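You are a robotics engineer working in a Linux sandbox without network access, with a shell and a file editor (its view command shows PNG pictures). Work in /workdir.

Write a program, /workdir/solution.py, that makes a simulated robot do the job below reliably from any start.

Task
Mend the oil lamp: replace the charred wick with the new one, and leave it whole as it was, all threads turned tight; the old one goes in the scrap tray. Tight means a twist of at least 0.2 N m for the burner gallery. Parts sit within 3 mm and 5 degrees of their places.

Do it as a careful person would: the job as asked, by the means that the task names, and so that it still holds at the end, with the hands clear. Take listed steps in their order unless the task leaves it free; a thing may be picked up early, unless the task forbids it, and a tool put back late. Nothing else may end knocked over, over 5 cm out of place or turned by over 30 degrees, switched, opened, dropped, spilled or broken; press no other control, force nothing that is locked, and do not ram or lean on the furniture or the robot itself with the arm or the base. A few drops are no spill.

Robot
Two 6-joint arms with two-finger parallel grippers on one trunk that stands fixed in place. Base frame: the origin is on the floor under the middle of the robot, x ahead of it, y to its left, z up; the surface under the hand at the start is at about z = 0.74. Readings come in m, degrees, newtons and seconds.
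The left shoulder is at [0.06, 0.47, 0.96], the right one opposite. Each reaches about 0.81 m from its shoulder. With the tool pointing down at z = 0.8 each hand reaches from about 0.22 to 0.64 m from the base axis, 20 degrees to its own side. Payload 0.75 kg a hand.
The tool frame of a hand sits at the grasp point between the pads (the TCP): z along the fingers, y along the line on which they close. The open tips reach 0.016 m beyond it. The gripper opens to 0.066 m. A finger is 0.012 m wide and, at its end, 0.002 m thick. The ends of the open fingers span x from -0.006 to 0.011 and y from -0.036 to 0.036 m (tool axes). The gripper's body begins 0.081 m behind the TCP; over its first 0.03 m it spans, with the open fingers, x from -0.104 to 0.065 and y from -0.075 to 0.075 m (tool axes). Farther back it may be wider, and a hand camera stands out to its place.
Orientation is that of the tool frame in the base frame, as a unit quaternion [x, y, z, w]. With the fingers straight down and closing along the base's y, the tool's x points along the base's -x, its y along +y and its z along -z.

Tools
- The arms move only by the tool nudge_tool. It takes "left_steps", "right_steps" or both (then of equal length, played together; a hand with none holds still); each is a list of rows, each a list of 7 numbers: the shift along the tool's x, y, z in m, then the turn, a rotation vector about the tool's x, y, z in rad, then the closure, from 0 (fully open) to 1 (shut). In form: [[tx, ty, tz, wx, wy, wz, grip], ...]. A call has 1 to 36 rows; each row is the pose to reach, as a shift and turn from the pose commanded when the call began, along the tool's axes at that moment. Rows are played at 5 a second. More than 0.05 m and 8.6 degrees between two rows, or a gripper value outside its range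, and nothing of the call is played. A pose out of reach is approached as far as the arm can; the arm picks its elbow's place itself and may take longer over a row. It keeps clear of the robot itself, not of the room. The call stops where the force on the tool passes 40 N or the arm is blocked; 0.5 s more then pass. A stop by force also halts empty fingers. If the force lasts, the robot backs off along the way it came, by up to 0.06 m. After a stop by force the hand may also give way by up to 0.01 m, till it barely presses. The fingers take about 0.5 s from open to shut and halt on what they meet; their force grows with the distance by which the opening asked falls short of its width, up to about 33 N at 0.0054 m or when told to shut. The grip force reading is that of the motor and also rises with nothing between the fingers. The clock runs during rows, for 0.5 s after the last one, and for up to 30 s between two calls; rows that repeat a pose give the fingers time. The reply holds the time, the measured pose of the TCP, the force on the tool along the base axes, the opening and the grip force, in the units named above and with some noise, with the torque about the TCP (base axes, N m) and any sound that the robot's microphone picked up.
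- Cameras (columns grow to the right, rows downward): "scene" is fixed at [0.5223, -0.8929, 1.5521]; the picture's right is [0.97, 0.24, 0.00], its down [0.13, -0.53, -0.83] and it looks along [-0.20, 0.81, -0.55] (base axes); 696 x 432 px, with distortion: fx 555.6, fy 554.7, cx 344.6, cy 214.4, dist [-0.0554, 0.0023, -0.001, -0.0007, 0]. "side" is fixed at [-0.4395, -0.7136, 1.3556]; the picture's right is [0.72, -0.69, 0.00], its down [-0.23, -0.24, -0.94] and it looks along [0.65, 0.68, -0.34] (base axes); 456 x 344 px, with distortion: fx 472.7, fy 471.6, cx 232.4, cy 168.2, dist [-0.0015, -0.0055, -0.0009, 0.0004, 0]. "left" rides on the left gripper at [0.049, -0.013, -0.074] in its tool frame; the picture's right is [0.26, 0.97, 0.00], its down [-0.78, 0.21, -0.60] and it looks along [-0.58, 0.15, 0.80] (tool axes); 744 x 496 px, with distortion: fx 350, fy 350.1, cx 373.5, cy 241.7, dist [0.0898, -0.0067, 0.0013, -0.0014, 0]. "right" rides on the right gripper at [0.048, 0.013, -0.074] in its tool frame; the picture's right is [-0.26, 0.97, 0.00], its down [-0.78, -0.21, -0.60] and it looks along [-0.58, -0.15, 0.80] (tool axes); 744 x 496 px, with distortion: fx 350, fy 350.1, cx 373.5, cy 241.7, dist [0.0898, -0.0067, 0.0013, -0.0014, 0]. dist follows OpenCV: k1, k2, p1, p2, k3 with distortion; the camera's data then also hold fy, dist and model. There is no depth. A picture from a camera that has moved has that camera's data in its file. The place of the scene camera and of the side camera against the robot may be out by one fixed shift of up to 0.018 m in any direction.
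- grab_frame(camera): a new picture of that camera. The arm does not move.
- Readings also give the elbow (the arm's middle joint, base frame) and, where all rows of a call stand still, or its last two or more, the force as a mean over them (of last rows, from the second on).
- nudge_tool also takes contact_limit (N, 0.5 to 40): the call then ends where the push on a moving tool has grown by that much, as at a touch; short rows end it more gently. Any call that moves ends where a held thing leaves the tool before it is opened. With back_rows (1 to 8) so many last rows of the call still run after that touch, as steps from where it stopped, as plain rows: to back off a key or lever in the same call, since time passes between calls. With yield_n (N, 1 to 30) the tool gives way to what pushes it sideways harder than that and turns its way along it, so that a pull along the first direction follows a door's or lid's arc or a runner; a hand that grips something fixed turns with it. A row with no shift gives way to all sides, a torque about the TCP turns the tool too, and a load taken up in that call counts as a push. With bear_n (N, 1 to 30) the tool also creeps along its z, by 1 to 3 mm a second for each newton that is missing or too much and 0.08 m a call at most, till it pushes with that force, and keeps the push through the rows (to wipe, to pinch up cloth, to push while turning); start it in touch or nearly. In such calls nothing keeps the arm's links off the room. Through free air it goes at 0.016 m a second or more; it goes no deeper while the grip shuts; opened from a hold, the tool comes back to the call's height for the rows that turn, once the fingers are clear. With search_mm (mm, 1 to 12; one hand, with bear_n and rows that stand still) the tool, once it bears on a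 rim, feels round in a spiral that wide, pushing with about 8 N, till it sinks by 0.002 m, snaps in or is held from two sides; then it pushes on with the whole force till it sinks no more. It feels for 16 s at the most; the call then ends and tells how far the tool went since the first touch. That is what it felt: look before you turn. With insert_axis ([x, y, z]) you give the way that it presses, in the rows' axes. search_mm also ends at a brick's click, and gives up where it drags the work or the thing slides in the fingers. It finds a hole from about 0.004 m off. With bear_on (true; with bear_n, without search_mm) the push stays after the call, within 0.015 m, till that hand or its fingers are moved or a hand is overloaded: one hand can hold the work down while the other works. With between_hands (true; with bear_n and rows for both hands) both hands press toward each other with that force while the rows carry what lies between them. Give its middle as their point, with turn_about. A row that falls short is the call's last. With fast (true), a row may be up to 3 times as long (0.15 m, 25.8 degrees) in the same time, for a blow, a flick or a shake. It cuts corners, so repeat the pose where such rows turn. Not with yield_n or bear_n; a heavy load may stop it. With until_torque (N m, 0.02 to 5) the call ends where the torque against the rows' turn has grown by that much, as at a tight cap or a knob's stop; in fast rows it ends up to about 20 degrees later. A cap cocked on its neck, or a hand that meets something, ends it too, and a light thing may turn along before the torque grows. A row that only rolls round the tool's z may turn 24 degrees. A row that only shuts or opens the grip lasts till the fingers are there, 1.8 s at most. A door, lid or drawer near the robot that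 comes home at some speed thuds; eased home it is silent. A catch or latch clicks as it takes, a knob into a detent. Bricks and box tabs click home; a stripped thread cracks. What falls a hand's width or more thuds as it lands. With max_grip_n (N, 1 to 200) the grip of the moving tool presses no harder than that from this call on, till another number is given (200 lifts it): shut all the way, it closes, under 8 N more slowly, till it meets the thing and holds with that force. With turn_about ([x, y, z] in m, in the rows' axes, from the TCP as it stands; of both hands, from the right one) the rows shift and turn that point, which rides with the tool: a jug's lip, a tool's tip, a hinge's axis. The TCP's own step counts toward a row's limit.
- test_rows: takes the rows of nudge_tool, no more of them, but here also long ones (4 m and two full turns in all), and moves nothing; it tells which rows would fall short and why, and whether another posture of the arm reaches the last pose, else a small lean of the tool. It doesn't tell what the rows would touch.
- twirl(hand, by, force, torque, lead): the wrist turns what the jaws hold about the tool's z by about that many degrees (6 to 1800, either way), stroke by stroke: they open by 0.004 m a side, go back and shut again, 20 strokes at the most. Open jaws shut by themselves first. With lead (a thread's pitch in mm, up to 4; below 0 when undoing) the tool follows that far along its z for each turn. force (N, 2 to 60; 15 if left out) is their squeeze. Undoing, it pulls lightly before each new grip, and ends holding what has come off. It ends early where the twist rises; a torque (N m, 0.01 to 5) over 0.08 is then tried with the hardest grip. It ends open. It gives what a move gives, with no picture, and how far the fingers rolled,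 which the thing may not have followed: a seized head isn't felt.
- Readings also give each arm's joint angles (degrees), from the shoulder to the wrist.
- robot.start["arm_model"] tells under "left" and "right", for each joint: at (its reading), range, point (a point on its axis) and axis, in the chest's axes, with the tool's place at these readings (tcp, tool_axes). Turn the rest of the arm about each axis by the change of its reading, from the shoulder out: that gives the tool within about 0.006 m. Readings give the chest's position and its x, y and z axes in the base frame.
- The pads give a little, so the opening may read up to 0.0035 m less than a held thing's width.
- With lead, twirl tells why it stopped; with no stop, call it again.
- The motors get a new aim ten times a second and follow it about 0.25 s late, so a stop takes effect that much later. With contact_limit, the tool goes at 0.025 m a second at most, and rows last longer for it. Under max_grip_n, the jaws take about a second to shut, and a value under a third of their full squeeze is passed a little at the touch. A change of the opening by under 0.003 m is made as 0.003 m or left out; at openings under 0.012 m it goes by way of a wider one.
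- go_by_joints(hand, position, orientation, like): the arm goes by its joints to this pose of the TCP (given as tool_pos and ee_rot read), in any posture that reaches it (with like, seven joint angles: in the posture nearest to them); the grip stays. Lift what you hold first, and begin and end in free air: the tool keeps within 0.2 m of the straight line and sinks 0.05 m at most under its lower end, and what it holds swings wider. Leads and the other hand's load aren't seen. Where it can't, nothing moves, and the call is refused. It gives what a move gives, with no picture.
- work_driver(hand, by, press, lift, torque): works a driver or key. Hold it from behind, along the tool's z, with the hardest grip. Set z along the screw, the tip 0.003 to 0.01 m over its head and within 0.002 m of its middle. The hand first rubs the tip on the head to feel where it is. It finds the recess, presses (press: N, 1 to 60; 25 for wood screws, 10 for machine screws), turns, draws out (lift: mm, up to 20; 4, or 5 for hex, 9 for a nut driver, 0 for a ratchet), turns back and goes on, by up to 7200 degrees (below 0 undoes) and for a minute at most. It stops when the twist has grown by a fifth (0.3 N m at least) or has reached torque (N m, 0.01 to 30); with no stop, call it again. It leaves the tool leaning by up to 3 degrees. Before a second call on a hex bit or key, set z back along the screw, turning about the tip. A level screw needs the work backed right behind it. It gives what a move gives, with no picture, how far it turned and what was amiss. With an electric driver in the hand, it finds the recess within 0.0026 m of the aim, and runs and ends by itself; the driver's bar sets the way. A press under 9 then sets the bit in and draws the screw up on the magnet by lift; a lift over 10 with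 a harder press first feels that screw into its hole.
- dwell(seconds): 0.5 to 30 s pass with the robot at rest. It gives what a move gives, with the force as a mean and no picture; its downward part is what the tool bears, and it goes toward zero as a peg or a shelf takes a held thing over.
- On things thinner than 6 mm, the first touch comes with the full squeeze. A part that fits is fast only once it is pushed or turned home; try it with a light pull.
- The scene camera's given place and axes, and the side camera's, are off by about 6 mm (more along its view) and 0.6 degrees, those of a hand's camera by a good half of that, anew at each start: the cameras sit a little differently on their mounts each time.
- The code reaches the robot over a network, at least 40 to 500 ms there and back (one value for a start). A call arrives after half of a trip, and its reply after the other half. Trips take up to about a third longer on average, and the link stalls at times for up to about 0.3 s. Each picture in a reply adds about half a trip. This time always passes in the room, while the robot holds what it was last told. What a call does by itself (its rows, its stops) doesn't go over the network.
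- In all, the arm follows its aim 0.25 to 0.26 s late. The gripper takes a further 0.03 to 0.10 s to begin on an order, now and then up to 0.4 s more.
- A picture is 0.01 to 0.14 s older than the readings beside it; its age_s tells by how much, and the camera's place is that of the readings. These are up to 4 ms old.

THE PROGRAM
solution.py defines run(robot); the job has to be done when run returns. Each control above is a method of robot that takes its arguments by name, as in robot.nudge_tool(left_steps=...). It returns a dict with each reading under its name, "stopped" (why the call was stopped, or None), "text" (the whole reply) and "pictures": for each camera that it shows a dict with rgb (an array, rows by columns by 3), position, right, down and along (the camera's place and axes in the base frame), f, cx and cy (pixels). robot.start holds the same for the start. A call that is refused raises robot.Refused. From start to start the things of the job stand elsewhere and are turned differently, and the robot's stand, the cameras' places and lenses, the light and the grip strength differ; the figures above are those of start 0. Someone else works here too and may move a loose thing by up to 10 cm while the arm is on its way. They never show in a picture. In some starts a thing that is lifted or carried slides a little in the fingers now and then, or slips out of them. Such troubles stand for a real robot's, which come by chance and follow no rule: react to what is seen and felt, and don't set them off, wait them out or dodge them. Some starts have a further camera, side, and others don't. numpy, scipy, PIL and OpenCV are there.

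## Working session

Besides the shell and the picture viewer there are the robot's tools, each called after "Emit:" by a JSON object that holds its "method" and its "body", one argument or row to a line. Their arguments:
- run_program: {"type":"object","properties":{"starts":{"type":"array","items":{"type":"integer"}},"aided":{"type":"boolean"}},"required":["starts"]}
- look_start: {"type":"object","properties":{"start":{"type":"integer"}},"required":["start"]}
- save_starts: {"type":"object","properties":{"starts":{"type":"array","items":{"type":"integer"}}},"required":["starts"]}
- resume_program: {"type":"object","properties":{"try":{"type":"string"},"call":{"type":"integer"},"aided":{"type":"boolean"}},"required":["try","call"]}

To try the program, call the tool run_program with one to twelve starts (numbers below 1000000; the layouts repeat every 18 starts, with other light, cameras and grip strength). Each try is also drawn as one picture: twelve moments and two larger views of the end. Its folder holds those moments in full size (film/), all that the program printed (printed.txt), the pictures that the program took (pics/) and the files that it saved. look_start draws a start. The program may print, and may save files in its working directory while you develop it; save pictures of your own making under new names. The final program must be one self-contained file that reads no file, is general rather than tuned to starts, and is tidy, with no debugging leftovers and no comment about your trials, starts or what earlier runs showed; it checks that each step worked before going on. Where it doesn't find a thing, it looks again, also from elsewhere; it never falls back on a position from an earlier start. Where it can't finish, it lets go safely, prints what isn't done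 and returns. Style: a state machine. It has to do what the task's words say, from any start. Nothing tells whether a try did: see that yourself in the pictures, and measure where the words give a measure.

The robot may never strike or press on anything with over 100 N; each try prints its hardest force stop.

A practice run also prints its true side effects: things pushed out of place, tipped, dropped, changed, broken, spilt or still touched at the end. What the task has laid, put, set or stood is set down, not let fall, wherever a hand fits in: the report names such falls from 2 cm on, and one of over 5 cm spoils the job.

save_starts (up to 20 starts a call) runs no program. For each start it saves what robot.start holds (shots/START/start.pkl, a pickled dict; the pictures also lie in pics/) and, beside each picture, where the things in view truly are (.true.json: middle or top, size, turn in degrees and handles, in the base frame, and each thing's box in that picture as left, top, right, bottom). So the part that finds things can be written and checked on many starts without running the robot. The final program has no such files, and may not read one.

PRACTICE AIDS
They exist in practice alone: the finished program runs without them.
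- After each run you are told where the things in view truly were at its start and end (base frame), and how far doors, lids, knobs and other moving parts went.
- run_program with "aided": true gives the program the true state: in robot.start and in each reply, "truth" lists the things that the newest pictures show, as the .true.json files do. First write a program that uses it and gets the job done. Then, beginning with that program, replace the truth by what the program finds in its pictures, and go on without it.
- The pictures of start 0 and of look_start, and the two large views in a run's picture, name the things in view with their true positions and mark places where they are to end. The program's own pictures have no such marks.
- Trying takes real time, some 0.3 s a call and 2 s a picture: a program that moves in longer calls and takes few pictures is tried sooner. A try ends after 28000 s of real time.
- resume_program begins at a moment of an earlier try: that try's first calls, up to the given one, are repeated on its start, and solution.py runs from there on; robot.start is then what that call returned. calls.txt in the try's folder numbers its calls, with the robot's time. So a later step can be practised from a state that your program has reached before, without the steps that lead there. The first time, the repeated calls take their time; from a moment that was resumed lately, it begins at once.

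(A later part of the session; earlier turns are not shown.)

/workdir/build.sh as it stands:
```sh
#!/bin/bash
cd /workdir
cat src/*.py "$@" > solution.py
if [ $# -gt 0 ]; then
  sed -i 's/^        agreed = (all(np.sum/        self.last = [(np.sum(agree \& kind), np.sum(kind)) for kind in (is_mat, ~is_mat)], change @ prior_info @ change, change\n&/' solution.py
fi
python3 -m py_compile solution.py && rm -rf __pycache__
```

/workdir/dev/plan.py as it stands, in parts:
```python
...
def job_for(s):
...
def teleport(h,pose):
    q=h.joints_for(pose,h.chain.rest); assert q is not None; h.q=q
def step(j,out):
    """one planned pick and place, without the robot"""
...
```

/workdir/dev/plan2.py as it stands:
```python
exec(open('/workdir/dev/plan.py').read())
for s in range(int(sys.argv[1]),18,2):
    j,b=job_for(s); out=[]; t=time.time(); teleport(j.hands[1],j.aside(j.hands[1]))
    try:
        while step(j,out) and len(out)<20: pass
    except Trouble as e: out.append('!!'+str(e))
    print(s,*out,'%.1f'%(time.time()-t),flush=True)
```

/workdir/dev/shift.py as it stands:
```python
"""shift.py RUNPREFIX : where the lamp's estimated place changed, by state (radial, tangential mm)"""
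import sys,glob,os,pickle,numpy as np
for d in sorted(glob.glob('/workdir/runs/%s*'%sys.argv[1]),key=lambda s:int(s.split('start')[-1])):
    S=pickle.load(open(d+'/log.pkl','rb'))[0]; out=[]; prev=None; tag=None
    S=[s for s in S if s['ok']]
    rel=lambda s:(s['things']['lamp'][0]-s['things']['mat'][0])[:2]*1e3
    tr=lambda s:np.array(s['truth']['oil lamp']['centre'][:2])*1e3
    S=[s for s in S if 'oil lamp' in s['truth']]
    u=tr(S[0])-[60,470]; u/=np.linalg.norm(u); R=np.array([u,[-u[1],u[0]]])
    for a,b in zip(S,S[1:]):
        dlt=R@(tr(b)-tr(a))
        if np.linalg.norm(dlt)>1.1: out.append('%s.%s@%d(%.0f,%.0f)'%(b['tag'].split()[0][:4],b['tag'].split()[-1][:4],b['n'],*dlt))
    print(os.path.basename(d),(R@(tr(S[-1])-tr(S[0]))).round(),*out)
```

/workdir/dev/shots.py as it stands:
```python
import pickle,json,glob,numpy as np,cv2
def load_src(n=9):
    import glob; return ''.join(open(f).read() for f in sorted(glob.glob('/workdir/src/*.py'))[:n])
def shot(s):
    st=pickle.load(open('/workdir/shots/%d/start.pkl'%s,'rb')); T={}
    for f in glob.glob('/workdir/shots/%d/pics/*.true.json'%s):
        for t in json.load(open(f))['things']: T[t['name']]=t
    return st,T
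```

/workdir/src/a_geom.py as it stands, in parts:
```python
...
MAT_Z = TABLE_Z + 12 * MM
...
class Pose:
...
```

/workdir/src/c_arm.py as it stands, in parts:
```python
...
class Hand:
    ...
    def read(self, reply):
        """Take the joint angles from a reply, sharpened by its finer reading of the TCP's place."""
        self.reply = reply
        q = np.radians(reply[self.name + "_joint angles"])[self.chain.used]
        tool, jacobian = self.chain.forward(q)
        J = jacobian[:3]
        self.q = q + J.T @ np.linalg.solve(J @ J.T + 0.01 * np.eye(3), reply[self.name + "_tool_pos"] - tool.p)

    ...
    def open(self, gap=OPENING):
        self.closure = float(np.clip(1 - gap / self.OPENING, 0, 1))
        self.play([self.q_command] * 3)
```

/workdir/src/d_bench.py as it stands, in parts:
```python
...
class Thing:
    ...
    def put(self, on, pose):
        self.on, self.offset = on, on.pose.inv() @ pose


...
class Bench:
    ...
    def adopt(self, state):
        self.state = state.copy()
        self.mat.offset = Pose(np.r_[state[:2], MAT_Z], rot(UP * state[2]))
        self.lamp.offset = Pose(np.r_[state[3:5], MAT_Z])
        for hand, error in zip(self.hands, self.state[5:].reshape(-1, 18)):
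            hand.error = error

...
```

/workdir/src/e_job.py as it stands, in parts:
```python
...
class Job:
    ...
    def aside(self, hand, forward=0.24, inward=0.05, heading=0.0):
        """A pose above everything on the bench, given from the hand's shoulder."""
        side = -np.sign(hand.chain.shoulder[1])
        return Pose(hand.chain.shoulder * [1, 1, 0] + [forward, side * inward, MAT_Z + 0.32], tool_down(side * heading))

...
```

Emit:
{"method": "run_program", "body": {
  "starts": [72,75,76,77],
  "aided": true
}}

```text
start 72: the program ran to its end; ended at 664 s after 370 calls; force stops 0; side effects: none; picture: runs/034_start72/film.png
truly, at the start (base frame, m): new wick middle [0.366, 0.013, 0.772], turned 107.0 degrees; wick tube middle [0.36, 0.125, 0.862], turned -90.0 degrees; flame spreader middle [0.36, 0.125, 0.882], turned -90.0 degrees; lamp chimney middle [0.36, 0.125, 0.926], turned -90.0 degrees; burner gallery middle [0.36, 0.125, 0.856], turned -90.0 degrees; charred wick middle [0.36, 0.125, 0.864], turned -90.0 degrees; lamp scrap top [0.39, -0.125, 0.756], turned -90.0 degrees; oil lamp middle [0.36, 0.125, 0.816], turned -90.0 degrees; scrap tray middle [0.39, -0.125, 0.761], turned -90.0 degrees; parts board middle [0.32, 0.125, 0.746], turned -90.0 degrees; leaflet middle [0.589, 0.157, 0.873], turned -89.0 degrees
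truly, at the end (base frame, m): new wick middle [0.36, 0.125, 0.864], turned 115.0 degrees; wick tube middle [0.36, 0.125, 0.862], turned 48.0 degrees; flame spreader middle [0.36, 0.125, 0.882], turned -89.0 degrees; lamp chimney middle [0.36, 0.125, 0.926], turned -92.0 degrees; burner gallery middle [0.36, 0.125, 0.856], turned 34.0 degrees; charred wick middle [0.393, -0.126, 0.776], turned -102.0 degrees; lamp scrap top [0.39, -0.125, 0.756], turned -90.0 degrees; oil lamp middle [0.36, 0.125, 0.816], turned -90.0 degrees; parts board middle [0.32, 0.125, 0.746], turned -90.0 degrees; scrap tray middle [0.39, -0.125, 0.761], turned -90.0 degrees
grasp: the wick tube is not where it was
calls 370 time 664.1 cpu 34

start 75: the program ran to its end; ended at 663 s after 386 calls; force stops 0; side effects: none; picture: runs/034_start75/film.png
truly, at the start (base frame, m): new wick middle [0.318, 0.002, 0.772], turned 93.0 degrees; wick tube middle [0.36, 0.125, 0.862], turned -90.0 degrees; flame spreader middle [0.36, 0.125, 0.882], turned -90.0 degrees; lamp chimney middle [0.36, 0.125, 0.926], turned -90.0 degrees; burner gallery middle [0.36, 0.125, 0.856], turned -90.0 degrees; charred wick middle [0.36, 0.125, 0.864], turned -90.0 degrees; lamp scrap top [0.355, -0.096, 0.756], turned 178.0 degrees; scrap tray middle [0.355, -0.096, 0.761], turned 178.0 degrees; oil lamp middle [0.36, 0.125, 0.816], turned -90.0 degrees; parts board middle [0.32, 0.125, 0.746], turned -90.0 degrees; leaflet middle [0.597, 0.102, 0.873], turned -88.0 degrees
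truly, at the end (base frame, m): new wick middle [0.358, 0.126, 0.864], turned 104.0 degrees; wick tube middle [0.358, 0.127, 0.862], turned 78.0 degrees; flame spreader middle [0.358, 0.126, 0.882], turned -90.0 degrees; lamp chimney middle [0.359, 0.127, 0.926], turned -92.0 degrees; burner gallery middle [0.359, 0.126, 0.856], turned 31.0 degrees; charred wick middle [0.363, -0.094, 0.776], turned -104.0 degrees; lamp scrap top [0.355, -0.096, 0.756], turned 178.0 degrees; oil lamp middle [0.359, 0.126, 0.816], turned -90.0 degrees; parts board middle [0.32, 0.125, 0.746], turned -90.0 degrees
calls 386 time 662.9 cpu 36

start 76: the program ran to its end; ended at 764 s after 391 calls; force stops 0; side effects: none; picture: runs/034_start76/film.png
truly, at the start (base frame, m): new wick middle [0.392, 0.012, 0.772], turned -46.0 degrees; wick tube middle [0.46, 0.125, 0.862], turned -90.0 degrees; flame spreader middle [0.46, 0.125, 0.882], turned -90.0 degrees; lamp chimney middle [0.46, 0.125, 0.926], turned -90.0 degrees; burner gallery middle [0.46, 0.125, 0.856], turned -90.0 degrees; charred wick middle [0.46, 0.125, 0.864], turned -90.0 degrees; lamp scrap top [0.409, -0.086, 0.756], turned -171.0 degrees; scrap tray middle [0.409, -0.086, 0.761], turned -171.0 degrees; oil lamp middle [0.46, 0.125, 0.816], turned -90.0 degrees; parts board middle [0.42, 0.125, 0.746], turned -90.0 degrees
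truly, at the end (base frame, m): new wick middle [0.459, 0.125, 0.864], turned -18.0 degrees; wick tube middle [0.459, 0.124, 0.862], turned -91.0 degrees; flame spreader middle [0.46, 0.124, 0.882], turned -91.0 degrees; lamp chimney middle [0.46, 0.125, 0.926], turned -86.0 degrees; burner gallery middle [0.46, 0.125, 0.856], turned 31.0 degrees; charred wick middle [0.412, -0.088, 0.776], turned -99.0 degrees; lamp scrap top [0.409, -0.086, 0.756], turned -171.0 degrees; oil lamp middle [0.46, 0.125, 0.816], turned -90.0 degrees
calls 391 time 763.8 cpu 41

start 77: the program ran to its end; ended at 723 s after 410 calls; force stops 0; side effects: none; picture: runs/034_start77/film.png
truly, at the start (base frame, m): new wick middle [0.338, 0.0, 0.772], turned -61.0 degrees; wick tube middle [0.36, 0.125, 0.862], turned -90.0 degrees; flame spreader middle [0.36, 0.125, 0.882], turned -90.0 degrees; lamp chimney middle [0.36, 0.125, 0.926], turned -90.0 degrees; burner gallery middle [0.36, 0.125, 0.856], turned -90.0 degrees; charred wick middle [0.36, 0.125, 0.864], turned -90.0 degrees; lamp scrap top [0.39, -0.125, 0.756], turned -90.0 degrees; scrap tray middle [0.39, -0.125, 0.761], turned -90.0 degrees; oil lamp middle [0.36, 0.125, 0.816], turned -90.0 degrees; parts board middle [0.32, 0.125, 0.746], turned -90.0 degrees; leaflet middle [0.593, 0.027, 0.873], turned -92.0 degrees
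truly, at the end (base frame, m): new wick middle [0.361, 0.125, 0.864], turned -53.0 degrees; wick tube middle [0.361, 0.125, 0.862], turned -90.0 degrees; flame spreader middle [0.361, 0.125, 0.882], turned -89.0 degrees; lamp chimney middle [0.359, 0.125, 0.926], turned -91.0 degrees; burner gallery middle [0.36, 0.125, 0.856], turned 153.0 degrees; charred wick middle [0.39, -0.123, 0.776], turned -101.0 degrees; lamp scrap top [0.39, -0.125, 0.756], turned -90.0 degrees; oil lamp middle [0.36, 0.125, 0.816], turned -90.0 degrees; parts board middle [0.32, 0.125, 0.746], turned -90.0 degrees; scrap tray middle [0.39, -0.125, 0.761], turned -90.0 degrees
calls 410 time 722.9 cpu 37
```

```bash
cd /workdir && ./build.sh dev/hook.py && grep -hi 'crack\|thud\|click' runs/03[034]_*/log.txt | cut -c1-160 | sed 's/^ *[0-9]* *[0-9]* //' | sort | uniq -c; cat dev/stats.py | head -30
```

```text
"""stats.py RUNPREFIX : per start: insertion looks, fit quality at grasp/release, tightening"""
import sys,glob,re,os,numpy as np,collections
Q=collections.defaultdict(list)
for d in sorted(glob.glob('/workdir/runs/%s*'%sys.argv[1]),key=lambda s:int(s.split('start')[-1])):
    L=open(d+'/log.txt').read().split('\n'); segs=[]
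    for l in L:
        if ' == ' in l: segs.append([' '.join(l.split()[3:]),int(l.split()[0]),[]])
        elif segs: segs[-1][2].append(l)
    out=[]
    for name,n,ls in segs:
        w=name.split(); part=' '.join(w[1:w.index('lean')-1])
        fits=[l for l in ls if ' fit '+part in l] if part else []
        if w[0]=='insert': out.append('%s:%d'%(part.split()[-1][:4],sum(' cal ' in l for l in ls)))
        if w[0] in('insert','set_down','tighten','grasp') and fits and 'in tool' not in fits[-1]:
            Q[w[0],part].append(float(re.search(r' q (\S+)',fits[-1])[1]))
        if w[0]=='tighten':
            W=[re.search(r'W \[(.*?)\]',l)[1].split() for l in ls if ' W [' in l]; T=[float(x[5]) for x in W]; k=int(np.argmax(T))
            out.append('T%.2f>%s'%(T[k],T[k+1:k+3]))
    F=max([np.linalg.norm(np.array(m.split(),float)[:3]) for m in re.findall(r'W \[(.*?)\]','\n'.join(L))] or [0])
    print(os.path.basename(d),*out,'Fmax %.0f'%F,'badcal',sum('cal BAD' in l for l in L),'trouble',sum(' !! ' in l for l in L))
if len(sys.argv)>2:
    for k,v in sorted(Q.items()): print(k,np.sort(v)[:6].tolist(),'n',len(v))
```

Emit:
{"method": "run_program", "body": {
  "starts": [78,79,80,81,82,83,84,85,86,87,88,89],
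  "aided": true
}}

```text
start 78: the program ran to its end; ended at 851 s after 415 calls; force stops 0; side effects: none; picture: runs/035_start78/film.png
truly, at the start (base frame, m): new wick middle [0.333, -0.087, 0.772], turned -158.0 degrees; wick tube middle [0.41, 0.025, 0.862], turned -90.0 degrees; flame spreader middle [0.41, 0.025, 0.882], turned -90.0 degrees; lamp chimney middle [0.41, 0.025, 0.926], turned -90.0 degrees; burner gallery middle [0.41, 0.025, 0.856], turned -90.0 degrees; charred wick middle [0.41, 0.025, 0.864], turned -90.0 degrees; lamp scrap top [0.347, -0.216, 0.756], turned -18.0 degrees; scrap tray middle [0.347, -0.216, 0.761], turned -18.0 degrees; oil lamp middle [0.41, 0.025, 0.816], turned -90.0 degrees; parts board middle [0.37, 0.025, 0.746], turned -90.0 degrees; leaflet middle [0.64, 0.089, 0.873], turned -92.0 degrees
truly, at the end (base frame, m): new wick middle [0.406, 0.029, 0.864], turned -158.0 degrees; wick tube middle [0.406, 0.03, 0.862], turned -115.0 degrees; flame spreader middle [0.406, 0.03, 0.882], turned -75.0 degrees; lamp chimney middle [0.407, 0.03, 0.926], turned -92.0 degrees; burner gallery middle [0.406, 0.03, 0.856], turned 32.0 degrees; charred wick middle [0.352, -0.215, 0.776], turned -88.0 degrees; lamp scrap top [0.347, -0.216, 0.756], turned -18.0 degrees; scrap tray middle [0.347, -0.216, 0.761], turned -18.0 degrees
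insert: the left arm was stopped: stopped in row 5 (left hand): the held thing left the tool; the commanded pose is now the measured one
calls 415 time 851.1 cpu 59

start 79: the program ran to its end; ended at 686 s after 403 calls; force stops 0; side effects: none; picture: runs/035_start79/film.png
truly, at the start (base frame, m): new wick middle [0.395, 0.001, 0.772], turned 20.0 degrees; wick tube middle [0.36, 0.125, 0.862], turned -90.0 degrees; flame spreader middle [0.36, 0.125, 0.882], turned -90.0 degrees; lamp chimney middle [0.36, 0.125, 0.926], turned -90.0 degrees; burner gallery middle [0.36, 0.125, 0.856], turned -90.0 degrees; charred wick middle [0.36, 0.125, 0.864], turned -90.0 degrees; lamp scrap top [0.39, -0.125, 0.756], turned -90.0 degrees; oil lamp middle [0.36, 0.125, 0.816], turned -90.0 degrees; scrap tray middle [0.39, -0.125, 0.761], turned -90.0 degrees; parts board middle [0.32, 0.125, 0.746], turned -90.0 degrees; leaflet middle [0.595, 0.1, 0.873], turned -88.0 degrees
truly, at the end (base frame, m): new wick middle [0.359, 0.126, 0.864], turned 25.0 degrees; wick tube middle [0.36, 0.125, 0.862], turned -89.0 degrees; flame spreader middle [0.359, 0.126, 0.882], turned -90.0 degrees; lamp chimney middle [0.358, 0.126, 0.926], turned -90.0 degrees; burner gallery middle [0.358, 0.126, 0.856], turned 37.0 degrees; charred wick middle [0.394, -0.124, 0.776], turned -102.0 degrees; lamp scrap top [0.39, -0.125, 0.756], turned -90.0 degrees; oil lamp middle [0.358, 0.126, 0.816], turned -91.0 degrees; scrap tray middle [0.39, -0.125, 0.761], turned -90.0 degrees; parts board middle [0.32, 0.125, 0.746], turned -90.0 degrees
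calls 403 time 685.9 cpu 31

start 80: the program ran to its end; ended at 664 s after 382 calls; force stops 0; side effects: none; picture: runs/035_start80/film.png
truly, at the start (base frame, m): new wick middle [0.36, 0.025, 0.772], turned -90.0 degrees; wick tube middle [0.41, 0.175, 0.862], turned -90.0 degrees; flame spreader middle [0.41, 0.175, 0.882], turned -90.0 degrees; lamp chimney middle [0.41, 0.175, 0.926], turned -90.0 degrees; burner gallery middle [0.41, 0.175, 0.856], turned -90.0 degrees; charred wick middle [0.41, 0.175, 0.864], turned -90.0 degrees; lamp scrap top [0.44, -0.075, 0.756], turned -90.0 degrees; oil lamp middle [0.41, 0.175, 0.816], turned -90.0 degrees; scrap tray middle [0.44, -0.075, 0.761], turned -90.0 degrees; parts board middle [0.37, 0.175, 0.746], turned -90.0 degrees; leaflet middle [0.647, 0.093, 0.873], turned -91.0 degrees
truly, at the end (base frame, m): new wick middle [0.406, 0.175, 0.864], turned -77.0 degrees; wick tube middle [0.406, 0.174, 0.862], turned -96.0 degrees; flame spreader middle [0.407, 0.175, 0.882], turned -96.0 degrees; lamp chimney middle [0.407, 0.175, 0.926], turned -89.0 degrees; burner gallery middle [0.406, 0.175, 0.856], turned 19.0 degrees; charred wick middle [0.446, -0.076, 0.776], turned -104.0 degrees; lamp scrap top [0.44, -0.075, 0.756], turned -90.0 degrees; oil lamp middle [0.406, 0.175, 0.816], turned -92.0 degrees; parts board middle [0.37, 0.175, 0.746], turned -90.0 degrees
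calls 382 time 664.1 cpu 41

start 81: the program ran to its end; ended at 672 s after 384 calls; force stops 0; side effects: none; picture: runs/035_start81/film.png
truly, at the start (base frame, m): new wick middle [0.304, 0.014, 0.772], turned 165.0 degrees; wick tube middle [0.36, 0.125, 0.862], turned -90.0 degrees; flame spreader middle [0.36, 0.125, 0.882], turned -90.0 degrees; lamp chimney middle [0.36, 0.125, 0.926], turned -90.0 degrees; burner gallery middle [0.36, 0.125, 0.856], turned -90.0 degrees; charred wick middle [0.36, 0.125, 0.864], turned -90.0 degrees; lamp scrap top [0.355, -0.108, 0.756], turned -43.0 degrees; oil lamp middle [0.36, 0.125, 0.816], turned -90.0 degrees; parts board middle [0.32, 0.125, 0.746], turned -90.0 degrees; scrap tray middle [0.355, -0.108, 0.761], turned -43.0 degrees; leaflet middle [0.593, 0.09, 0.873], turned -91.0 degrees
truly, at the end (base frame, m): new wick middle [0.357, 0.125, 0.864], turned 175.0 degrees; wick tube middle [0.357, 0.126, 0.862], turned -93.0 degrees; flame spreader middle [0.357, 0.125, 0.882], turned -92.0 degrees; lamp chimney middle [0.357, 0.125, 0.926], turned -91.0 degrees; burner gallery middle [0.358, 0.125, 0.856], turned -47.0 degrees; charred wick middle [0.354, -0.109, 0.776], turned -105.0 degrees; lamp scrap top [0.355, -0.108, 0.756], turned -43.0 degrees; oil lamp middle [0.358, 0.125, 0.816], turned -92.0 degrees; parts board middle [0.321, 0.125, 0.746], turned -90.0 degrees; scrap tray middle [0.355, -0.108, 0.761], turned -43.0 degrees
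calls 384 time 672.1 cpu 40

start 82: the program ran to its end; ended at 772 s after 419 calls; force stops 0; side effects: none; picture: runs/035_start82/film.png
truly, at the start (base frame, m): new wick middle [0.281, 0.016, 0.772], turned 125.0 degrees; wick tube middle [0.36, 0.125, 0.862], turned -90.0 degrees; flame spreader middle [0.36, 0.125, 0.882], turned -90.0 degrees; lamp chimney middle [0.36, 0.125, 0.926], turned -90.0 degrees; burner gallery middle [0.36, 0.125, 0.856], turned -90.0 degrees; charred wick middle [0.36, 0.125, 0.864], turned -90.0 degrees; lamp scrap top [0.39, -0.125, 0.756], turned -90.0 degrees; oil lamp middle [0.36, 0.125, 0.816], turned -90.0 degrees; scrap tray middle [0.39, -0.125, 0.761], turned -90.0 degrees; parts board middle [0.32, 0.125, 0.746], turned -90.0 degrees; leaflet middle [0.585, 0.063, 0.873], turned -89.0 degrees
truly, at the end (base frame, m): new wick middle [0.358, 0.128, 0.864], turned 141.0 degrees; wick tube middle [0.358, 0.128, 0.862], turned -103.0 degrees; flame spreader middle [0.358, 0.127, 0.882], turned -87.0 degrees; lamp chimney middle [0.359, 0.127, 0.926], turned -91.0 degrees; burner gallery middle [0.358, 0.127, 0.856], turned 34.0 degrees; charred wick middle [0.391, -0.127, 0.776], turned -102.0 degrees; lamp scrap top [0.39, -0.125, 0.756], turned -90.0 degrees; oil lamp middle [0.358, 0.127, 0.816], turned -90.0 degrees; parts board middle [0.32, 0.125, 0.746], turned -90.0 degrees; scrap tray middle [0.39, -0.125, 0.761], turned -90.0 degrees
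calls 419 time 772.4 cpu 50

start 83: the program ran to its end; ended at 757 s after 422 calls; force stops 0; side effects: none; picture: runs/035_start83/film.png
truly, at the start (base frame, m): new wick middle [0.337, 0.012, 0.772], turned -130.0 degrees; wick tube middle [0.41, 0.125, 0.862], turned -90.0 degrees; flame spreader middle [0.41, 0.125, 0.882], turned -90.0 degrees; lamp chimney middle [0.41, 0.125, 0.926], turned -90.0 degrees; burner gallery middle [0.41, 0.125, 0.856], turned -90.0 degrees; charred wick middle [0.41, 0.125, 0.864], turned -90.0 degrees; lamp scrap top [0.356, -0.104, 0.756], turned 65.0 degrees; scrap tray middle [0.356, -0.104, 0.761], turned 65.0 degrees; oil lamp middle [0.41, 0.125, 0.816], turned -90.0 degrees; parts board middle [0.37, 0.125, 0.746], turned -90.0 degrees; leaflet middle [0.647, 0.099, 0.873], turned -93.0 degrees
truly, at the end (base frame, m): new wick middle [0.406, 0.134, 0.864], turned -117.0 degrees; wick tube middle [0.406, 0.134, 0.862], turned -88.0 degrees; flame spreader middle [0.406, 0.134, 0.882], turned -91.0 degrees; lamp chimney middle [0.406, 0.134, 0.926], turned -89.0 degrees; burner gallery middle [0.406, 0.134, 0.856], turned 55.0 degrees; charred wick middle [0.357, -0.103, 0.776], turned -108.0 degrees; lamp scrap top [0.356, -0.104, 0.756], turned 65.0 degrees; oil lamp middle [0.406, 0.134, 0.816], turned -90.0 degrees; parts board middle [0.37, 0.125, 0.746], turned -90.0 degrees
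calls 422 time 757.1 cpu 40

start 84: the program ran to its end; ended at 683 s after 376 calls; force stops 0; side effects: none; picture: runs/035_start84/film.png
truly, at the start (base frame, m): new wick middle [0.289, -0.011, 0.772], turned -152.0 degrees; wick tube middle [0.36, 0.125, 0.862], turned -90.0 degrees; flame spreader middle [0.36, 0.125, 0.882], turned -90.0 degrees; lamp chimney middle [0.36, 0.125, 0.926], turned -90.0 degrees; burner gallery middle [0.36, 0.125, 0.856], turned -90.0 degrees; charred wick middle [0.36, 0.125, 0.864], turned -90.0 degrees; lamp scrap top [0.39, -0.125, 0.756], turned -90.0 degrees; scrap tray middle [0.39, -0.125, 0.761], turned -90.0 degrees; oil lamp middle [0.36, 0.125, 0.816], turned -90.0 degrees; parts board middle [0.32, 0.125, 0.746], turned -90.0 degrees; leaflet middle [0.589, 0.136, 0.873], turned -92.0 degrees
truly, at the end (base frame, m): new wick middle [0.359, 0.124, 0.864], turned 167.0 degrees; wick tube middle [0.358, 0.124, 0.862], turned -89.0 degrees; flame spreader middle [0.358, 0.125, 0.882], turned -95.0 degrees; lamp chimney middle [0.358, 0.125, 0.926], turned -92.0 degrees; burner gallery middle [0.359, 0.125, 0.856], turned 34.0 degrees; charred wick middle [0.39, -0.122, 0.776], turned -100.0 degrees; lamp scrap top [0.39, -0.125, 0.756], turned -90.0 degrees; oil lamp middle [0.359, 0.125, 0.816], turned -90.0 degrees; scrap tray middle [0.39, -0.125, 0.761], turned -90.0 degrees; parts board middle [0.32, 0.125, 0.746], turned -90.0 degrees
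grasp: the new wick is not where it was
calls 376 time 682.5 cpu 48

start 85: the program ran to its end; ended at 717 s after 396 calls; force stops 0; side effects: none; picture: runs/035_start85/film.png
truly, at the start (base frame, m): new wick middle [0.338, -0.011, 0.772], turned -99.0 degrees; wick tube middle [0.36, 0.125, 0.862], turned -90.0 degrees; flame spreader middle [0.36, 0.125, 0.882], turned -90.0 degrees; lamp chimney middle [0.36, 0.125, 0.926], turned -90.0 degrees; burner gallery middle [0.36, 0.125, 0.856], turned -90.0 degrees; charred wick middle [0.36, 0.125, 0.864], turned -90.0 degrees; lamp scrap top [0.39, -0.125, 0.756], turned -90.0 degrees; scrap tray middle [0.39, -0.125, 0.761], turned -90.0 degrees; oil lamp middle [0.36, 0.125, 0.816], turned -90.0 degrees; parts board middle [0.32, 0.125, 0.746], turned -90.0 degrees; leaflet middle [0.593, 0.177, 0.873], turned -92.0 degrees
truly, at the end (base frame, m): new wick middle [0.358, 0.126, 0.864], turned -104.0 degrees; wick tube middle [0.357, 0.126, 0.862], turned -104.0 degrees; flame spreader middle [0.358, 0.126, 0.882], turned -90.0 degrees; lamp chimney middle [0.358, 0.127, 0.926], turned -92.0 degrees; burner gallery middle [0.358, 0.126, 0.856], turned 32.0 degrees; charred wick middle [0.391, -0.127, 0.776], turned -88.0 degrees; lamp scrap top [0.39, -0.125, 0.756], turned -90.0 degrees; oil lamp middle [0.358, 0.126, 0.816], turned -90.0 degrees; parts board middle [0.32, 0.125, 0.746], turned -90.0 degrees; scrap tray middle [0.39, -0.125, 0.761], turned -90.0 degrees
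calls 396 time 717.3 cpu 35

start 86: the program ran to its end; ended at 729 s after 413 calls; force stops 0; side effects: none; picture: runs/035_start86/film.png
truly, at the start (base frame, m): new wick middle [0.395, -0.025, 0.772], turned 18.0 degrees; wick tube middle [0.41, 0.125, 0.862], turned -90.0 degrees; flame spreader middle [0.41, 0.125, 0.882], turned -90.0 degrees; lamp chimney middle [0.41, 0.125, 0.926], turned -90.0 degrees; burner gallery middle [0.41, 0.125, 0.856], turned -90.0 degrees; charred wick middle [0.41, 0.125, 0.864], turned -90.0 degrees; lamp scrap top [0.44, -0.125, 0.756], turned -90.0 degrees; oil lamp middle [0.41, 0.125, 0.816], turned -90.0 degrees; scrap tray middle [0.44, -0.125, 0.761], turned -90.0 degrees; parts board middle [0.37, 0.125, 0.746], turned -90.0 degrees; leaflet middle [0.648, 0.141, 0.873], turned -89.0 degrees
truly, at the end (base frame, m): new wick middle [0.41, 0.124, 0.864], turned -4.0 degrees; wick tube middle [0.41, 0.125, 0.862], turned -83.0 degrees; flame spreader middle [0.41, 0.125, 0.882], turned -92.0 degrees; lamp chimney middle [0.41, 0.124, 0.926], turned -90.0 degrees; burner gallery middle [0.41, 0.125, 0.856], turned 31.0 degrees; charred wick middle [0.441, -0.126, 0.776], turned -102.0 degrees; lamp scrap top [0.44, -0.125, 0.756], turned -90.0 degrees; oil lamp middle [0.41, 0.125, 0.816], turned -90.0 degrees; parts board middle [0.37, 0.125, 0.746], turned -90.0 degrees
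grasp: the new wick is not where it was
calls 413 time 728.7 cpu 40

start 87: the program ran to its end; ended at 674 s after 395 calls; force stops 0; side effects: none; picture: runs/035_start87/film.png
truly, at the start (base frame, m): new wick middle [0.359, -0.021, 0.772], turned -134.0 degrees; wick tube middle [0.36, 0.125, 0.862], turned -90.0 degrees; flame spreader middle [0.36, 0.125, 0.882], turned -90.0 degrees; lamp chimney middle [0.36, 0.125, 0.926], turned -90.0 degrees; burner gallery middle [0.36, 0.125, 0.856], turned -90.0 degrees; charred wick middle [0.36, 0.125, 0.864], turned -90.0 degrees; lamp scrap top [0.39, -0.125, 0.756], turned -90.0 degrees; oil lamp middle [0.36, 0.125, 0.816], turned -90.0 degrees; scrap tray middle [0.39, -0.125, 0.761], turned -90.0 degrees; parts board middle [0.32, 0.125, 0.746], turned -90.0 degrees; leaflet middle [0.587, 0.146, 0.873], turned -90.0 degrees
truly, at the end (base frame, m): new wick middle [0.358, 0.126, 0.864], turned -127.0 degrees; wick tube middle [0.358, 0.126, 0.862], turned -88.0 degrees; flame spreader middle [0.358, 0.126, 0.882], turned -94.0 degrees; lamp chimney middle [0.357, 0.126, 0.926], turned -91.0 degrees; burner gallery middle [0.358, 0.126, 0.856], turned 32.0 degrees; charred wick middle [0.391, -0.121, 0.776], turned -102.0 degrees; lamp scrap top [0.39, -0.125, 0.756], turned -90.0 degrees; oil lamp middle [0.358, 0.126, 0.816], turned -92.0 degrees; scrap tray middle [0.39, -0.125, 0.761], turned -90.0 degrees; parts board middle [0.32, 0.125, 0.746], turned -90.0 degrees
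calls 395 time 673.6 cpu 33

start 88: the program ran to its end; ended at 721 s after 434 calls; force stops 0; side effects: none; picture: runs/035_start88/film.png
truly, at the start (base frame, m): new wick middle [0.34, -0.051, 0.772], turned 127.0 degrees; wick tube middle [0.41, 0.075, 0.862], turned -90.0 degrees; flame spreader middle [0.41, 0.075, 0.882], turned -90.0 degrees; lamp chimney middle [0.41, 0.075, 0.926], turned -90.0 degrees; burner gallery middle [0.41, 0.075, 0.856], turned -90.0 degrees; charred wick middle [0.41, 0.075, 0.864], turned -90.0 degrees; lamp scrap top [0.443, -0.128, 0.756], turned 97.0 degrees; oil lamp middle [0.41, 0.075, 0.816], turned -90.0 degrees; scrap tray middle [0.443, -0.128, 0.761], turned 97.0 degrees; parts board middle [0.37, 0.075, 0.746], turned -90.0 degrees; leaflet middle [0.643, 0.063, 0.873], turned -88.0 degrees
truly, at the end (base frame, m): new wick middle [0.409, 0.076, 0.864], turned 142.0 degrees; wick tube middle [0.409, 0.076, 0.862], turned -85.0 degrees; flame spreader middle [0.408, 0.076, 0.882], turned -80.0 degrees; lamp chimney middle [0.409, 0.076, 0.926], turned -92.0 degrees; burner gallery middle [0.409, 0.077, 0.856], turned 13.0 degrees; charred wick middle [0.446, -0.129, 0.776], turned -113.0 degrees; lamp scrap top [0.443, -0.128, 0.756], turned 97.0 degrees
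calls 434 time 721.1 cpu 41

start 89: the program ran to its end; ended at 643 s after 370 calls; force stops 0; side effects: none; picture: runs/035_start89/film.png
truly, at the start (base frame, m): new wick middle [0.391, 0.026, 0.772], turned 16.0 degrees; wick tube middle [0.41, 0.175, 0.862], turned -90.0 degrees; flame spreader middle [0.41, 0.175, 0.882], turned -90.0 degrees; lamp chimney middle [0.41, 0.175, 0.926], turned -90.0 degrees; burner gallery middle [0.41, 0.175, 0.856], turned -90.0 degrees; charred wick middle [0.41, 0.175, 0.864], turned -90.0 degrees; lamp scrap top [0.44, -0.075, 0.756], turned -90.0 degrees; oil lamp middle [0.41, 0.175, 0.816], turned -90.0 degrees; scrap tray middle [0.44, -0.075, 0.761], turned -90.0 degrees; parts board middle [0.37, 0.175, 0.746], turned -90.0 degrees; leaflet middle [0.63, 0.175, 0.873], turned -90.0 degrees
truly, at the end (base frame, m): new wick middle [0.41, 0.176, 0.864], turned 29.0 degrees; wick tube middle [0.409, 0.175, 0.862], turned -90.0 degrees; flame spreader middle [0.41, 0.175, 0.882], turned -95.0 degrees; lamp chimney middle [0.41, 0.176, 0.926], turned -89.0 degrees; burner gallery middle [0.41, 0.175, 0.856], turned 46.0 degrees; charred wick middle [0.444, -0.074, 0.776], turned -104.0 degrees; lamp scrap top [0.44, -0.075, 0.756], turned -90.0 degrees; oil lamp middle [0.41, 0.175, 0.816], turned -90.0 degrees; parts board middle [0.37, 0.175, 0.746], turned -90.0 degrees
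calls 370 time 643.1 cpu 34
```

```bash
cd /workdir; python3 dev/stats.py 035; python3 dev/shift.py 035
```

```text
035_start78 wick:4 tube:4 spre:4 gall:3 T0.37>[0.0, -0.01] chim:0 chim:4 Fmax 17 badcal 0 trouble 1
035_start79 wick:4 tube:4 spre:4 gall:3 T0.38>[0.12, -0.02] chim:4 Fmax 18 badcal 0 trouble 0
035_start80 wick:4 tube:4 spre:4 gall:3 T0.36>[0.01, -0.01] chim:4 Fmax 17 badcal 0 trouble 0
035_start81 wick:4 tube:4 spre:4 gall:3 T0.40>[-0.01, -0.01] chim:4 Fmax 18 badcal 0 trouble 0
035_start82 wick:4 tube:4 spre:4 gall:3 T0.39>[0.06, -0.03] chim:4 Fmax 16 badcal 0 trouble 0
035_start83 wick:4 tube:4 spre:4 gall:3 T0.38>[0.02, -0.01] chim:4 Fmax 19 badcal 3 trouble 0
035_start84 wick:4 tube:4 spre:4 gall:3 T0.36>[0.04, 0.0] chim:4 Fmax 17 badcal 0 trouble 1
035_start85 wick:4 tube:4 spre:4 gall:3 T0.36>[0.05, 0.0] chim:4 Fmax 16 badcal 0 trouble 0
035_start86 wick:6 tube:4 spre:4 gall:3 T0.36>[0.06, -0.01] chim:4 Fmax 17 badcal 0 trouble 1
035_start87 wick:4 tube:4 spre:6 gall:3 T0.36>[0.19, -0.04] chim:4 Fmax 18 badcal 0 trouble 0
035_start88 wick:6 tube:4 spre:6 gall:3 T0.39>[0.04, -0.01] chim:4 Fmax 17 badcal 0 trouble 0
035_start89 wick:4 tube:4 spre:4 gall:3 T0.37>[0.04, 0.01] chim:4 Fmax 16 badcal 0 trouble 0
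035_start78 [-6. -0.] lift.gall@91(-1,-0)
035_start79 [-2. -1.] tigh.gall@342(-1,-0)
035_start80 [-3. -3.] tigh.gall@332(-2,-1)
035_start81 [-1. -2.] inse.gall@305(0,-1) tigh.gall@325(-1,-2)
035_start82 [-3. -0.] unsc.gall@84(-1,-0)
035_start83 [-9.  4.] unsc.gall@69(-5,4) unsc.gall@107(-2,1)
035_start84 [-1. -1.]
035_start85 [-2. -1.] tigh.gall@327(-1,-0)
035_start86 [0. 0.]
035_start87 [-2. -1.] tigh.gall@335(-1,-0)
035_start88 [-2.  1.] tigh.gall@370(-1,-0) tigh.gall@378(-1,-0)
035_start89 [0. 0.]
```

```bash
cd /workdir && W=200 dev/lg 035_start83 50 112 | cut -c1-175; grep truth runs/035_start83/log.txt | head -12
```

```text
 50 104 cal ok mat 92/112 lamp 100/117 sur 0 dlamp [0.03 -0.04] local [-0.04 0.03 0.06] lamp-mat [39.91 0.30] n 1 err 
 50 104 fit burner gallery q 0.90 d [-0.04 -0.27 -0.14] axis [0.01 0.01] rel lamp [-0.04 -0.27 86.86] err [-0.04 -0.27 -0.14] tilt 0
 52 108 go z 176.7 off [0.26 -0.80 0.17] 0.07 W [-0.36 0.50 -2.08 -0.07 -0.04 0.01] gap 65.8 
 53 110 go z 162.3 off [0.10 0.15 -0.56] 0.13 W [-1.10 1.05 0.99 -0.04 -0.04 0.02] gap 65.8 
 54 112 go z 149.7 off [-0.02 0.22 0.59] 0.00 W [0.29 -0.40 1.55 0.04 0.03 -0.01] gap 65.8 
 55 114 go z 135.6 off [0.41 -0.11 0.23] 0.03 W [0.36 -0.17 1.70 0.06 0.07 -0.02] gap 65.8 
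 56 116 go z 122.8 off [-0.21 -0.36 1.21] 0.07 W [0.26 -0.42 1.70 0.07 0.06 0.01] gap 65.8 
 57 118 go z 109.2 off [-0.79 -0.03 1.35] 0.07 W [0.63 -0.85 1.86 0.08 0.06 0.00] gap 65.8 
 57 118 lower -> False
 58 119 go z 107.6 off [1.46 -0.41 0.75] 0.20 W [-3.12 3.42 0.51 0.01 0.03 -0.01] gap 65.8 
 59 121 go z 106.3 off [-0.18 0.09 -0.55] 0.19 W [4.40 -4.21 -1.32 -0.04 0.04 -0.01] gap 65.8 
 60 123 shut gap 56.1 grip 24.6 W [3.72 -3.81 -0.63 0.15 0.04 0.03]
 60 123 == unscrew burner gallery left lean 0 -> mat
 61 124 go z 105.3 off [-0.26 -0.12 -0.92] 0.10 W [5.26 -4.23 13.09 0.04 0.08 0.02] gap 56.1 push
 62 125 twist 5 roll 3.3 z 103.8 W [0.60 -0.90 9.10 -0.16 -0.02 -0.13] gap 55.2 True
 63 126 twist 10 roll 12.2 z 101.9 W [-0.80 1.50 6.70 -0.12 -0.07 -0.36] gap 55.2 True
 64 127 twist 10 roll 22.1 z 101.5 W [1.00 -1.50 11.40 -0.03 0.13 -0.35] gap 55.0 True
 65 131 twist 118 roll 140.9 z 102.0 W [3.60 -3.20 5.10 -0.14 -0.22 -0.04] gap 55.0 True
 66 132 go z 102.1 off [-0.43 -0.14 0.07] 0.16 W [-2.90 2.10 -3.30 -0.13 -0.13 -0.02] gap 55.0 
 68 141 twist -281 roll -139.3 z 101.9 W [0.60 0.30 -0.90 0.04 0.05 0.03] gap 66.0 True
 69 141 cal BAD mat 20/23 lamp 12/83 sur 9 dlamp [-2.81 3.43] local [0.04 -0.12 0.11] lamp-mat [39.91 0.30] n 1 err 
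 69 141 cal ok mat 20/20 lamp 65/82 sur 0 dlamp [-1.24 6.07] local [-0.03 -0.00 0.08] lamp-mat [38.64 6.37] n 1 err 
 70 143 go z 106.7 off [-1.70 -1.70 -1.05] 0.09 W [4.09 -4.27 -1.69 -0.13 -0.06 0.04] gap 66.0 
 71 144 go z 107.3 off [-1.36 0.55 -0.45] 0.02 W [-2.43 2.11 -0.34 0.01 -0.07 0.02] gap 66.0 
 72 146 go z 109.2 off [0.39 0.31 1.45] 0.04 W [-3.64 3.98 -0.20 -0.07 -0.06 0.00] gap 66.0 
 73 147 go z 109.6 off [-0.18 -1.10 0.40] 0.13 W [-0.37 0.85 -0.45 -0.01 0.05 0.00] gap 66.0 
 74 148 go z 108.2 off [0.85 0.10 0.36] 0.12 W [-2.09 1.52 0.65 -0.03 -0.07 -0.01] gap 66.0 
 75 150 go z 108.2 off [0.99 -0.02 0.38] 0.14 W [3.35 -3.46 -1.32 0.06 0.05 0.00] gap 66.0 
 76 152 shut gap 56.1 grip 24.9 W [4.13 -3.78 -0.39 0.20 -0.11 -0.01]
 77 154 go z 108.3 off [-0.01 0.01 -0.10] 0.08 W [1.16 0.69 8.11 -0.22 -0.06 -0.09] gap 56.1 push
 78 161 twist 280 roll 139.5 z 107.1 W [0.70 -1.40 9.10 -0.04 -0.09 -0.04] gap 56.1 True
 79 162 go z 107.2 off [0.06 -0.06 0.09] 0.08 W [2.50 -2.40 0.20 0.07 0.11 0.00] gap 56.1 
 81 172 twist -280 roll -140.2 z 108.3 W [1.30 -1.30 0.00 0.06 -0.03 -0.04] gap 66.0 True
 82 172 cal ok mat 24/25 lamp 64/83 sur 0 dlamp [-0.18 0.20] local [0.05 -0.01 0.03] lamp-mat [38.45 6.58] n 1 err 
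 83 173 go z 109.0 off [0.97 -1.07 -0.37] 0.14 W [3.72 -4.07 -1.43 -0.10 -0.06 0.03] gap 66.0 
 84 175 go z 108.2 off [0.01 -0.32 -1.19] 0.03 W [3.19 -3.76 -1.24 0.04 0.07 0.00] gap 66.0 
 85 177 shut gap 55.2 grip 24.8 W [3.37 -5.22 0.06 0.24 0.07 0.01]
 86 178 go z 108.3 off [-0.04 -0.20 -0.21] 0.02 W [4.21 -4.19 6.79 0.20 0.06 0.01] gap 55.2 push
 87 186 twist 280 roll 139.4 z 108.9 W [1.80 -1.90 12.70 -0.02 -0.12 -0.04] gap 55.2 True
 88 187 go z 108.9 off [-0.03 -0.14 0.01] 0.04 W [-2.40 2.20 -0.50 -0.08 -0.26 0.00] gap 55.2 
 90 196 twist -279 roll -139.8 z 110.4 W [0.80 -1.00 -0.30 0.04 0.07 0.01] gap 66.0 True
 91 196 cal ok mat 25/27 lamp 69/87 sur 0 dlamp [-0.25 0.20] local [0.04 -0.01 0.03] lamp-mat [38.18 6.80] n 1 err 
 92 198 go z 111.6 off [1.55 0.44 1.37] 0.36 W [-3.93 3.60 0.33 -0.06 -0.06 0.00] gap 66.0 
 93 199 go z 111.1 off [-1.23 0.40 0.22] 0.10 W [4.11 -4.04 -0.96 0.09 0.02 0.01] gap 66.0 
 94 201 go z 111.0 off [-0.17 0.34 0.13] 0.10 W [-3.50 3.46 -0.17 -0.09 -0.04 0.02] gap 66.0 
 95 202 go z 111.9 off [1.17 -0.26 0.91] 0.21 W [1.17 -0.59 0.35 0.01 0.10 -0.03] gap 66.0 
 96 204 go z 110.6 off [0.43 -0.25 -0.29] 0.11 W [4.12 -3.66 -0.97 0.04 0.09 -0.01] gap 66.0 
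 97 205 go z 110.3 off [-0.15 -0.18 -0.30] 0.18 W [-3.51 3.57 -0.13 -0.02 -0.06 0.01] gap 66.0 
 98 207 shut gap 56.1 grip 24.8 W [-3.40 2.91 0.74 -0.25 -0.13 0.04]
 99 208 go z 108.7 off [-0.10 0.15 -1.64] 0.14 W [2.42 -1.35 12.52 -0.13 0.00 -0.02] gap 56.1 push
100 213 twist 140 roll -0.2 z 108.5 W [-0.60 0.20 9.00 -0.10 -0.11 -0.02] gap 55.9 True
101 214 go z 108.5 off [0.00 -0.00 0.01] 0.07 W [2.20 -2.70 -0.80 0.06 0.09 0.04] gap 55.9 
102 215 go z 108.8 off [-2.46 0.06 -3.70] 0.75 W [-1.32 1.18 -12.49 -0.08 0.00 0.00] gap 55.7 
103 217 go z 108.6 off [-1.40 0.12 0.10] 0.40 W [-3.76 3.27 3.25 0.01 -0.06 -0.02] gap 55.7 
104 218 go z 108.6 off [0.00 0.00 0.00] 0.00 W [-0.40 -0.40 1.50 0.07 -0.06 0.00] gap 55.7 
106 224 twist -140 roll -139.5 z 108.7 W [0.70 0.00 -0.60 0.06 0.08 0.03] gap 65.8 True
107 224 cal ok mat 23/24 lamp 69/88 sur 1 dlamp [-1.37 1.27] local [-0.01 -0.02 0.06] lamp-mat [36.80 8.06] n 1 err 
108 225 go z 110.0 off [0.47 -0.08 -1.00] 0.38 W [3.53 -3.57 -0.87 0.03 -0.01 -0.05] gap 65.8 
109 227 shut gap 56.1 grip 25.1 W [3.84 -5.46 -0.29 0.28 0.12 0.01]
110 229 go z 109.1 off [0.05 -0.04 -1.11] 0.24 W [5.57 -3.93 11.56 -0.03 0.05 0.01] gap 55.9 push
111 233 twist 140 roll -0.2 z 107.4 W [-0.40 0.50 7.40 -0.13 -0.16 -0.05] gap 55.9 True
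112 234 go z 107.5 off [0.01 0.13 0.11] 0.06 W [-1.00 0.20 -0.20 -0.01 0.06 0.01] gap 55.9 
 12    28        truth [('lamp', 410, 125, 816, -90), ('gallery', 410, 125, 856, -90)]
 14    32        truth [('lamp', 410, 125, 816, -90), ('gallery', 410, 125, 856, -90)]
 16    36        truth [('lamp', 410, 125, 816, -90), ('gallery', 410, 125, 856, -90)]
 18    44        truth [('lamp', 410, 125, 816, -90), ('gallery', 410, 125, 856, -90)]
 20    52        truth [('lamp', 410, 125, 816, -90), ('gallery', 410, 125, 856, -90)]
 22    57        truth [('lamp', 410, 125, 816, -90), ('gallery', 410, 125, 856, -90)]
 37    81        truth [('lamp', 410, 125, 816, -90), ('gallery', 410, 125, 856, -90)]
 39    87        truth [('lamp', 410, 125, 816, -90), ('gallery', 410, 125, 856, -90)]
 48   101        truth [('lamp', 410, 125, 816, -90), ('gallery', 410, 125, 856, -90)]
 50   104        truth [('lamp', 410, 125, 816, -90), ('gallery', 410, 125, 856, -90)]
 69   141        truth [('lamp', 409, 131, 816, -89), ('gallery', 409, 131, 856, -68)]
 82   172        truth [('lamp', 409, 131, 816, -89), ('gallery', 409, 131, 857, -149)]
```

```bash
cd /workdir && cat > dev/plan3.py <<'EOF'
exec(open('/workdir/dev/plan.py').read())
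L=[(x,y,m) for x in (0.36,0.41,0.46,0.51) for y,m in ((0.225,1),(-0.025,1),(-0.125,1),(-0.125,-1),(-0.025,-1))]
for x,y,m in L[int(sys.argv[1])::2]:
    j,b=job_for(0); out=[]; t=time.time(); teleport(j.hands[1],j.aside(j.hands[1]))
    b.adopt(np.r_[x-0.04,y,0,x,y,b.state[5:]])
    b.tray.put(b.mat,Pose([x+0.03,y-m*0.25,MAT_Z])); b.new_wick.put(b.mat,Pose([x-0.03,y-m*0.13,MAT_Z]))
    try:
        while step(j,out) and len(out)<20: pass
    except Trouble as e: out.append('!!'+str(e))
    print(x,y,m,*[o.split('[')[0] for o in out],'%.1f'%(time.time()-t),flush=True)
EOF
(timeout 500 python3 dev/plan3.py 0 > /tmp/f0.txt &  timeout 500 python3 dev/plan3.py 1 > /tmp/f1.txt; wait); cat /tmp/f0.txt /tmp/f1.txt | sort
(timeout 500 python3 dev/plan2.py 0 > /tmp/f0.txt &  timeout 500 python3 dev/plan2.py 1 > /tmp/f1.txt; wait); cat /tmp/f0.txt /tmp/f1.txt | sort -n | sed 's/\[[^]]*\]//g'
```

```text
0.36 -0.025 -1 ch:l20 ga:r0 sp:r0 tu:r0 wi:l10 wi:l10 tu:r0 sp:r0 ga:r0 ch:r28 6.4
0.36 -0.025 1 ch:l20 ga:r0 sp:r0 tu:r0 wi:r0 wi:r0 tu:r0 sp:r0 ga:r0 ch:r28 5.5
0.36 -0.125 -1 ch:r0 ga:r0 sp:r0 tu:r0 wi:r28 wi:r0 tu:r0 sp:r0 ga:r0 ch:r0 5.1
0.36 -0.125 1 ch:r0 ga:r0 sp:r0 tu:r0 wi:r0 wi:r0 tu:r0 sp:r0 ga:r0 ch:r0 4.1
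0.36 0.225 1 ch:l0 ga:l0 sp:l0 tu:l0 wi:l10 wi:l0 tu:l0 sp:l0 ga:l0 ch:l0 3.7
0.41 -0.025 -1 ch:l28 ga:r0 sp:r0 tu:r0 wi:l20 wi:l20 tu:r0 sp:r0 ga:r0 ch:l28 8.8
0.41 -0.025 1 ch:l28 ga:r0 sp:r0 tu:r0 wi:r0 wi:r0 tu:r0 sp:r0 ga:r0 ch:r36 7.0
0.41 -0.125 -1 ch:r0 ga:r0 sp:r0 tu:r0 wi:r36 wi:r0 tu:r0 sp:r0 ga:r0 ch:r0 5.9
0.41 -0.125 1 ch:r0 ga:r0 sp:r0 tu:r0 wi:r0 wi:r10 tu:r0 sp:r0 ga:r0 ch:r0 4.5
0.41 0.225 1 ch:l0 ga:l0 sp:l0 tu:l0 wi:l20 wi:l0 tu:l0 sp:l0 ga:l0 ch:l0 4.0
0.46 -0.025 -1 ch:l36 ch:l20 wi:l0 !!neither hand can take the burner gallery 5.2
0.46 -0.025 1 ch:l36 ch:l10 wi:r0 !!neither hand can take the burner gallery 5.5
0.46 -0.125 -1 ch:r0 ga:r0 sp:r0 tu:r0 wi:r0 wi:l0 wi:r10 tu:r0 sp:r0 ga:r0 ch:r0 9.2
0.46 -0.125 1 ch:r0 ga:r0 sp:r0 tu:r0 wi:r0 wi:r0 tu:r0 sp:r0 ga:r0 ch:r0 4.9
0.46 0.225 1 ch:l0 ga:l0 sp:l0 tu:l0 wi:l28 wi:l0 tu:l0 sp:l0 ga:l0 ch:l0 4.5
0.51 -0.025 -1 ch:r28 ch:r10 wi:l0 !!neither hand can take the burner gallery 6.1
0.51 -0.025 1 ch:r28 ch:r20 wi:r0 !!neither hand can take the burner gallery 5.3
0.51 -0.125 -1 ch:r20 ga:r0 sp:r0 tu:r0 wi:r0 wi:l10 wi:r20 tu:r0 sp:r0 ga:r0 ch:r20 11.3
0.51 -0.125 1 ch:r20 ga:r0 sp:r0 tu:r0 wi:r0 wi:r0 tu:r0 sp:r0 ga:r0 ch:r20 6.6
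0.51 0.225 1 ch:l0 ga:l0 sp:l0 tu:l0 wi:l36 wi:l0 tu:l0 sp:l0 ga:l0 ch:l0 5.5
0 ch:l0 ga:l0 sp:l0 tu:l0 wi:l28 wi:l0 tu:l0 sp:l0 ga:l0 ch:l0 4.6
1 ch:l0 ga:l0 sp:l0 tu:l0 wi:l28 wi:l10 tu:l0 sp:l0 ga:l0 ch:l0 4.7
2 ch:l0 ga:l0 sp:l0 tu:l0 wi:l28 wi:l0 tu:l0 sp:l0 ga:l0 ch:l0 4.5
3 ch:l0 ga:l0 sp:l0 tu:l0 wi:l20 wi:l0 tu:l0 sp:l0 ga:l0 ch:l0 4.3
4 ch:l0 ga:l0 sp:l0 tu:l0 wi:l28 wi:l0 tu:l0 sp:l0 ga:l0 ch:l0 5.4
5 ch:l0 ga:l0 sp:l0 tu:l0 wi:l28 wi:l0 tu:l0 sp:l0 ga:l0 ch:l0 4.5
6 ch:l20 ga:l0 sp:l0 tu:l0 wi:r20 wi:r20 tu:l0 sp:l0 ga:l0 ch:l20 7.2
7 ch:l0 ga:l0 sp:l0 tu:l0 wi:l28 wi:l0 tu:l0 sp:l0 ga:l0 ch:l0 4.6
8 ch:l0 ga:l0 sp:l0 tu:l0 wi:l28 wi:l0 tu:l0 sp:l0 ga:l0 ch:l0 4.6
9 ch:l0 ga:l0 sp:l0 tu:l0 wi:l20 wi:l0 tu:l0 sp:l0 ga:l0 ch:l0 4.3
10 ch:l0 ga:l0 sp:l0 tu:l0 wi:l28 wi:l0 tu:l0 sp:l0 ga:l0 ch:l0 4.6
11 ch:l0 ga:l0 sp:l0 tu:l0 wi:l20 wi:l0 tu:l0 sp:l0 ga:l0 ch:l0 4.7
12 ch:l0 ga:l0 sp:l0 tu:l0 wi:l28 wi:l0 tu:l0 sp:l0 ga:l0 ch:l0 4.5
13 ch:l0 ga:l0 sp:l0 tu:l0 wi:l28 wi:l0 tu:l0 sp:l0 ga:l0 ch:l0 4.7
14 ch:l0 ga:l0 sp:l0 tu:l0 wi:l36 wi:l10 tu:l0 sp:l0 ga:l0 ch:l0 5.2
15 ch:l0 ga:l0 sp:l0 tu:l0 wi:l28 wi:l0 tu:l0 sp:l0 ga:l0 ch:l0 4.7
16 ch:l0 ga:l0 sp:l0 tu:l0 wi:r28 wi:r28 tu:l0 sp:l0 ga:l0 ch:l0 6.7
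17 ch:l0 ga:l0 sp:l0 tu:l0 wi:l28 wi:l0 tu:l0 sp:l0 ga:l0 ch:l0 4.7
```

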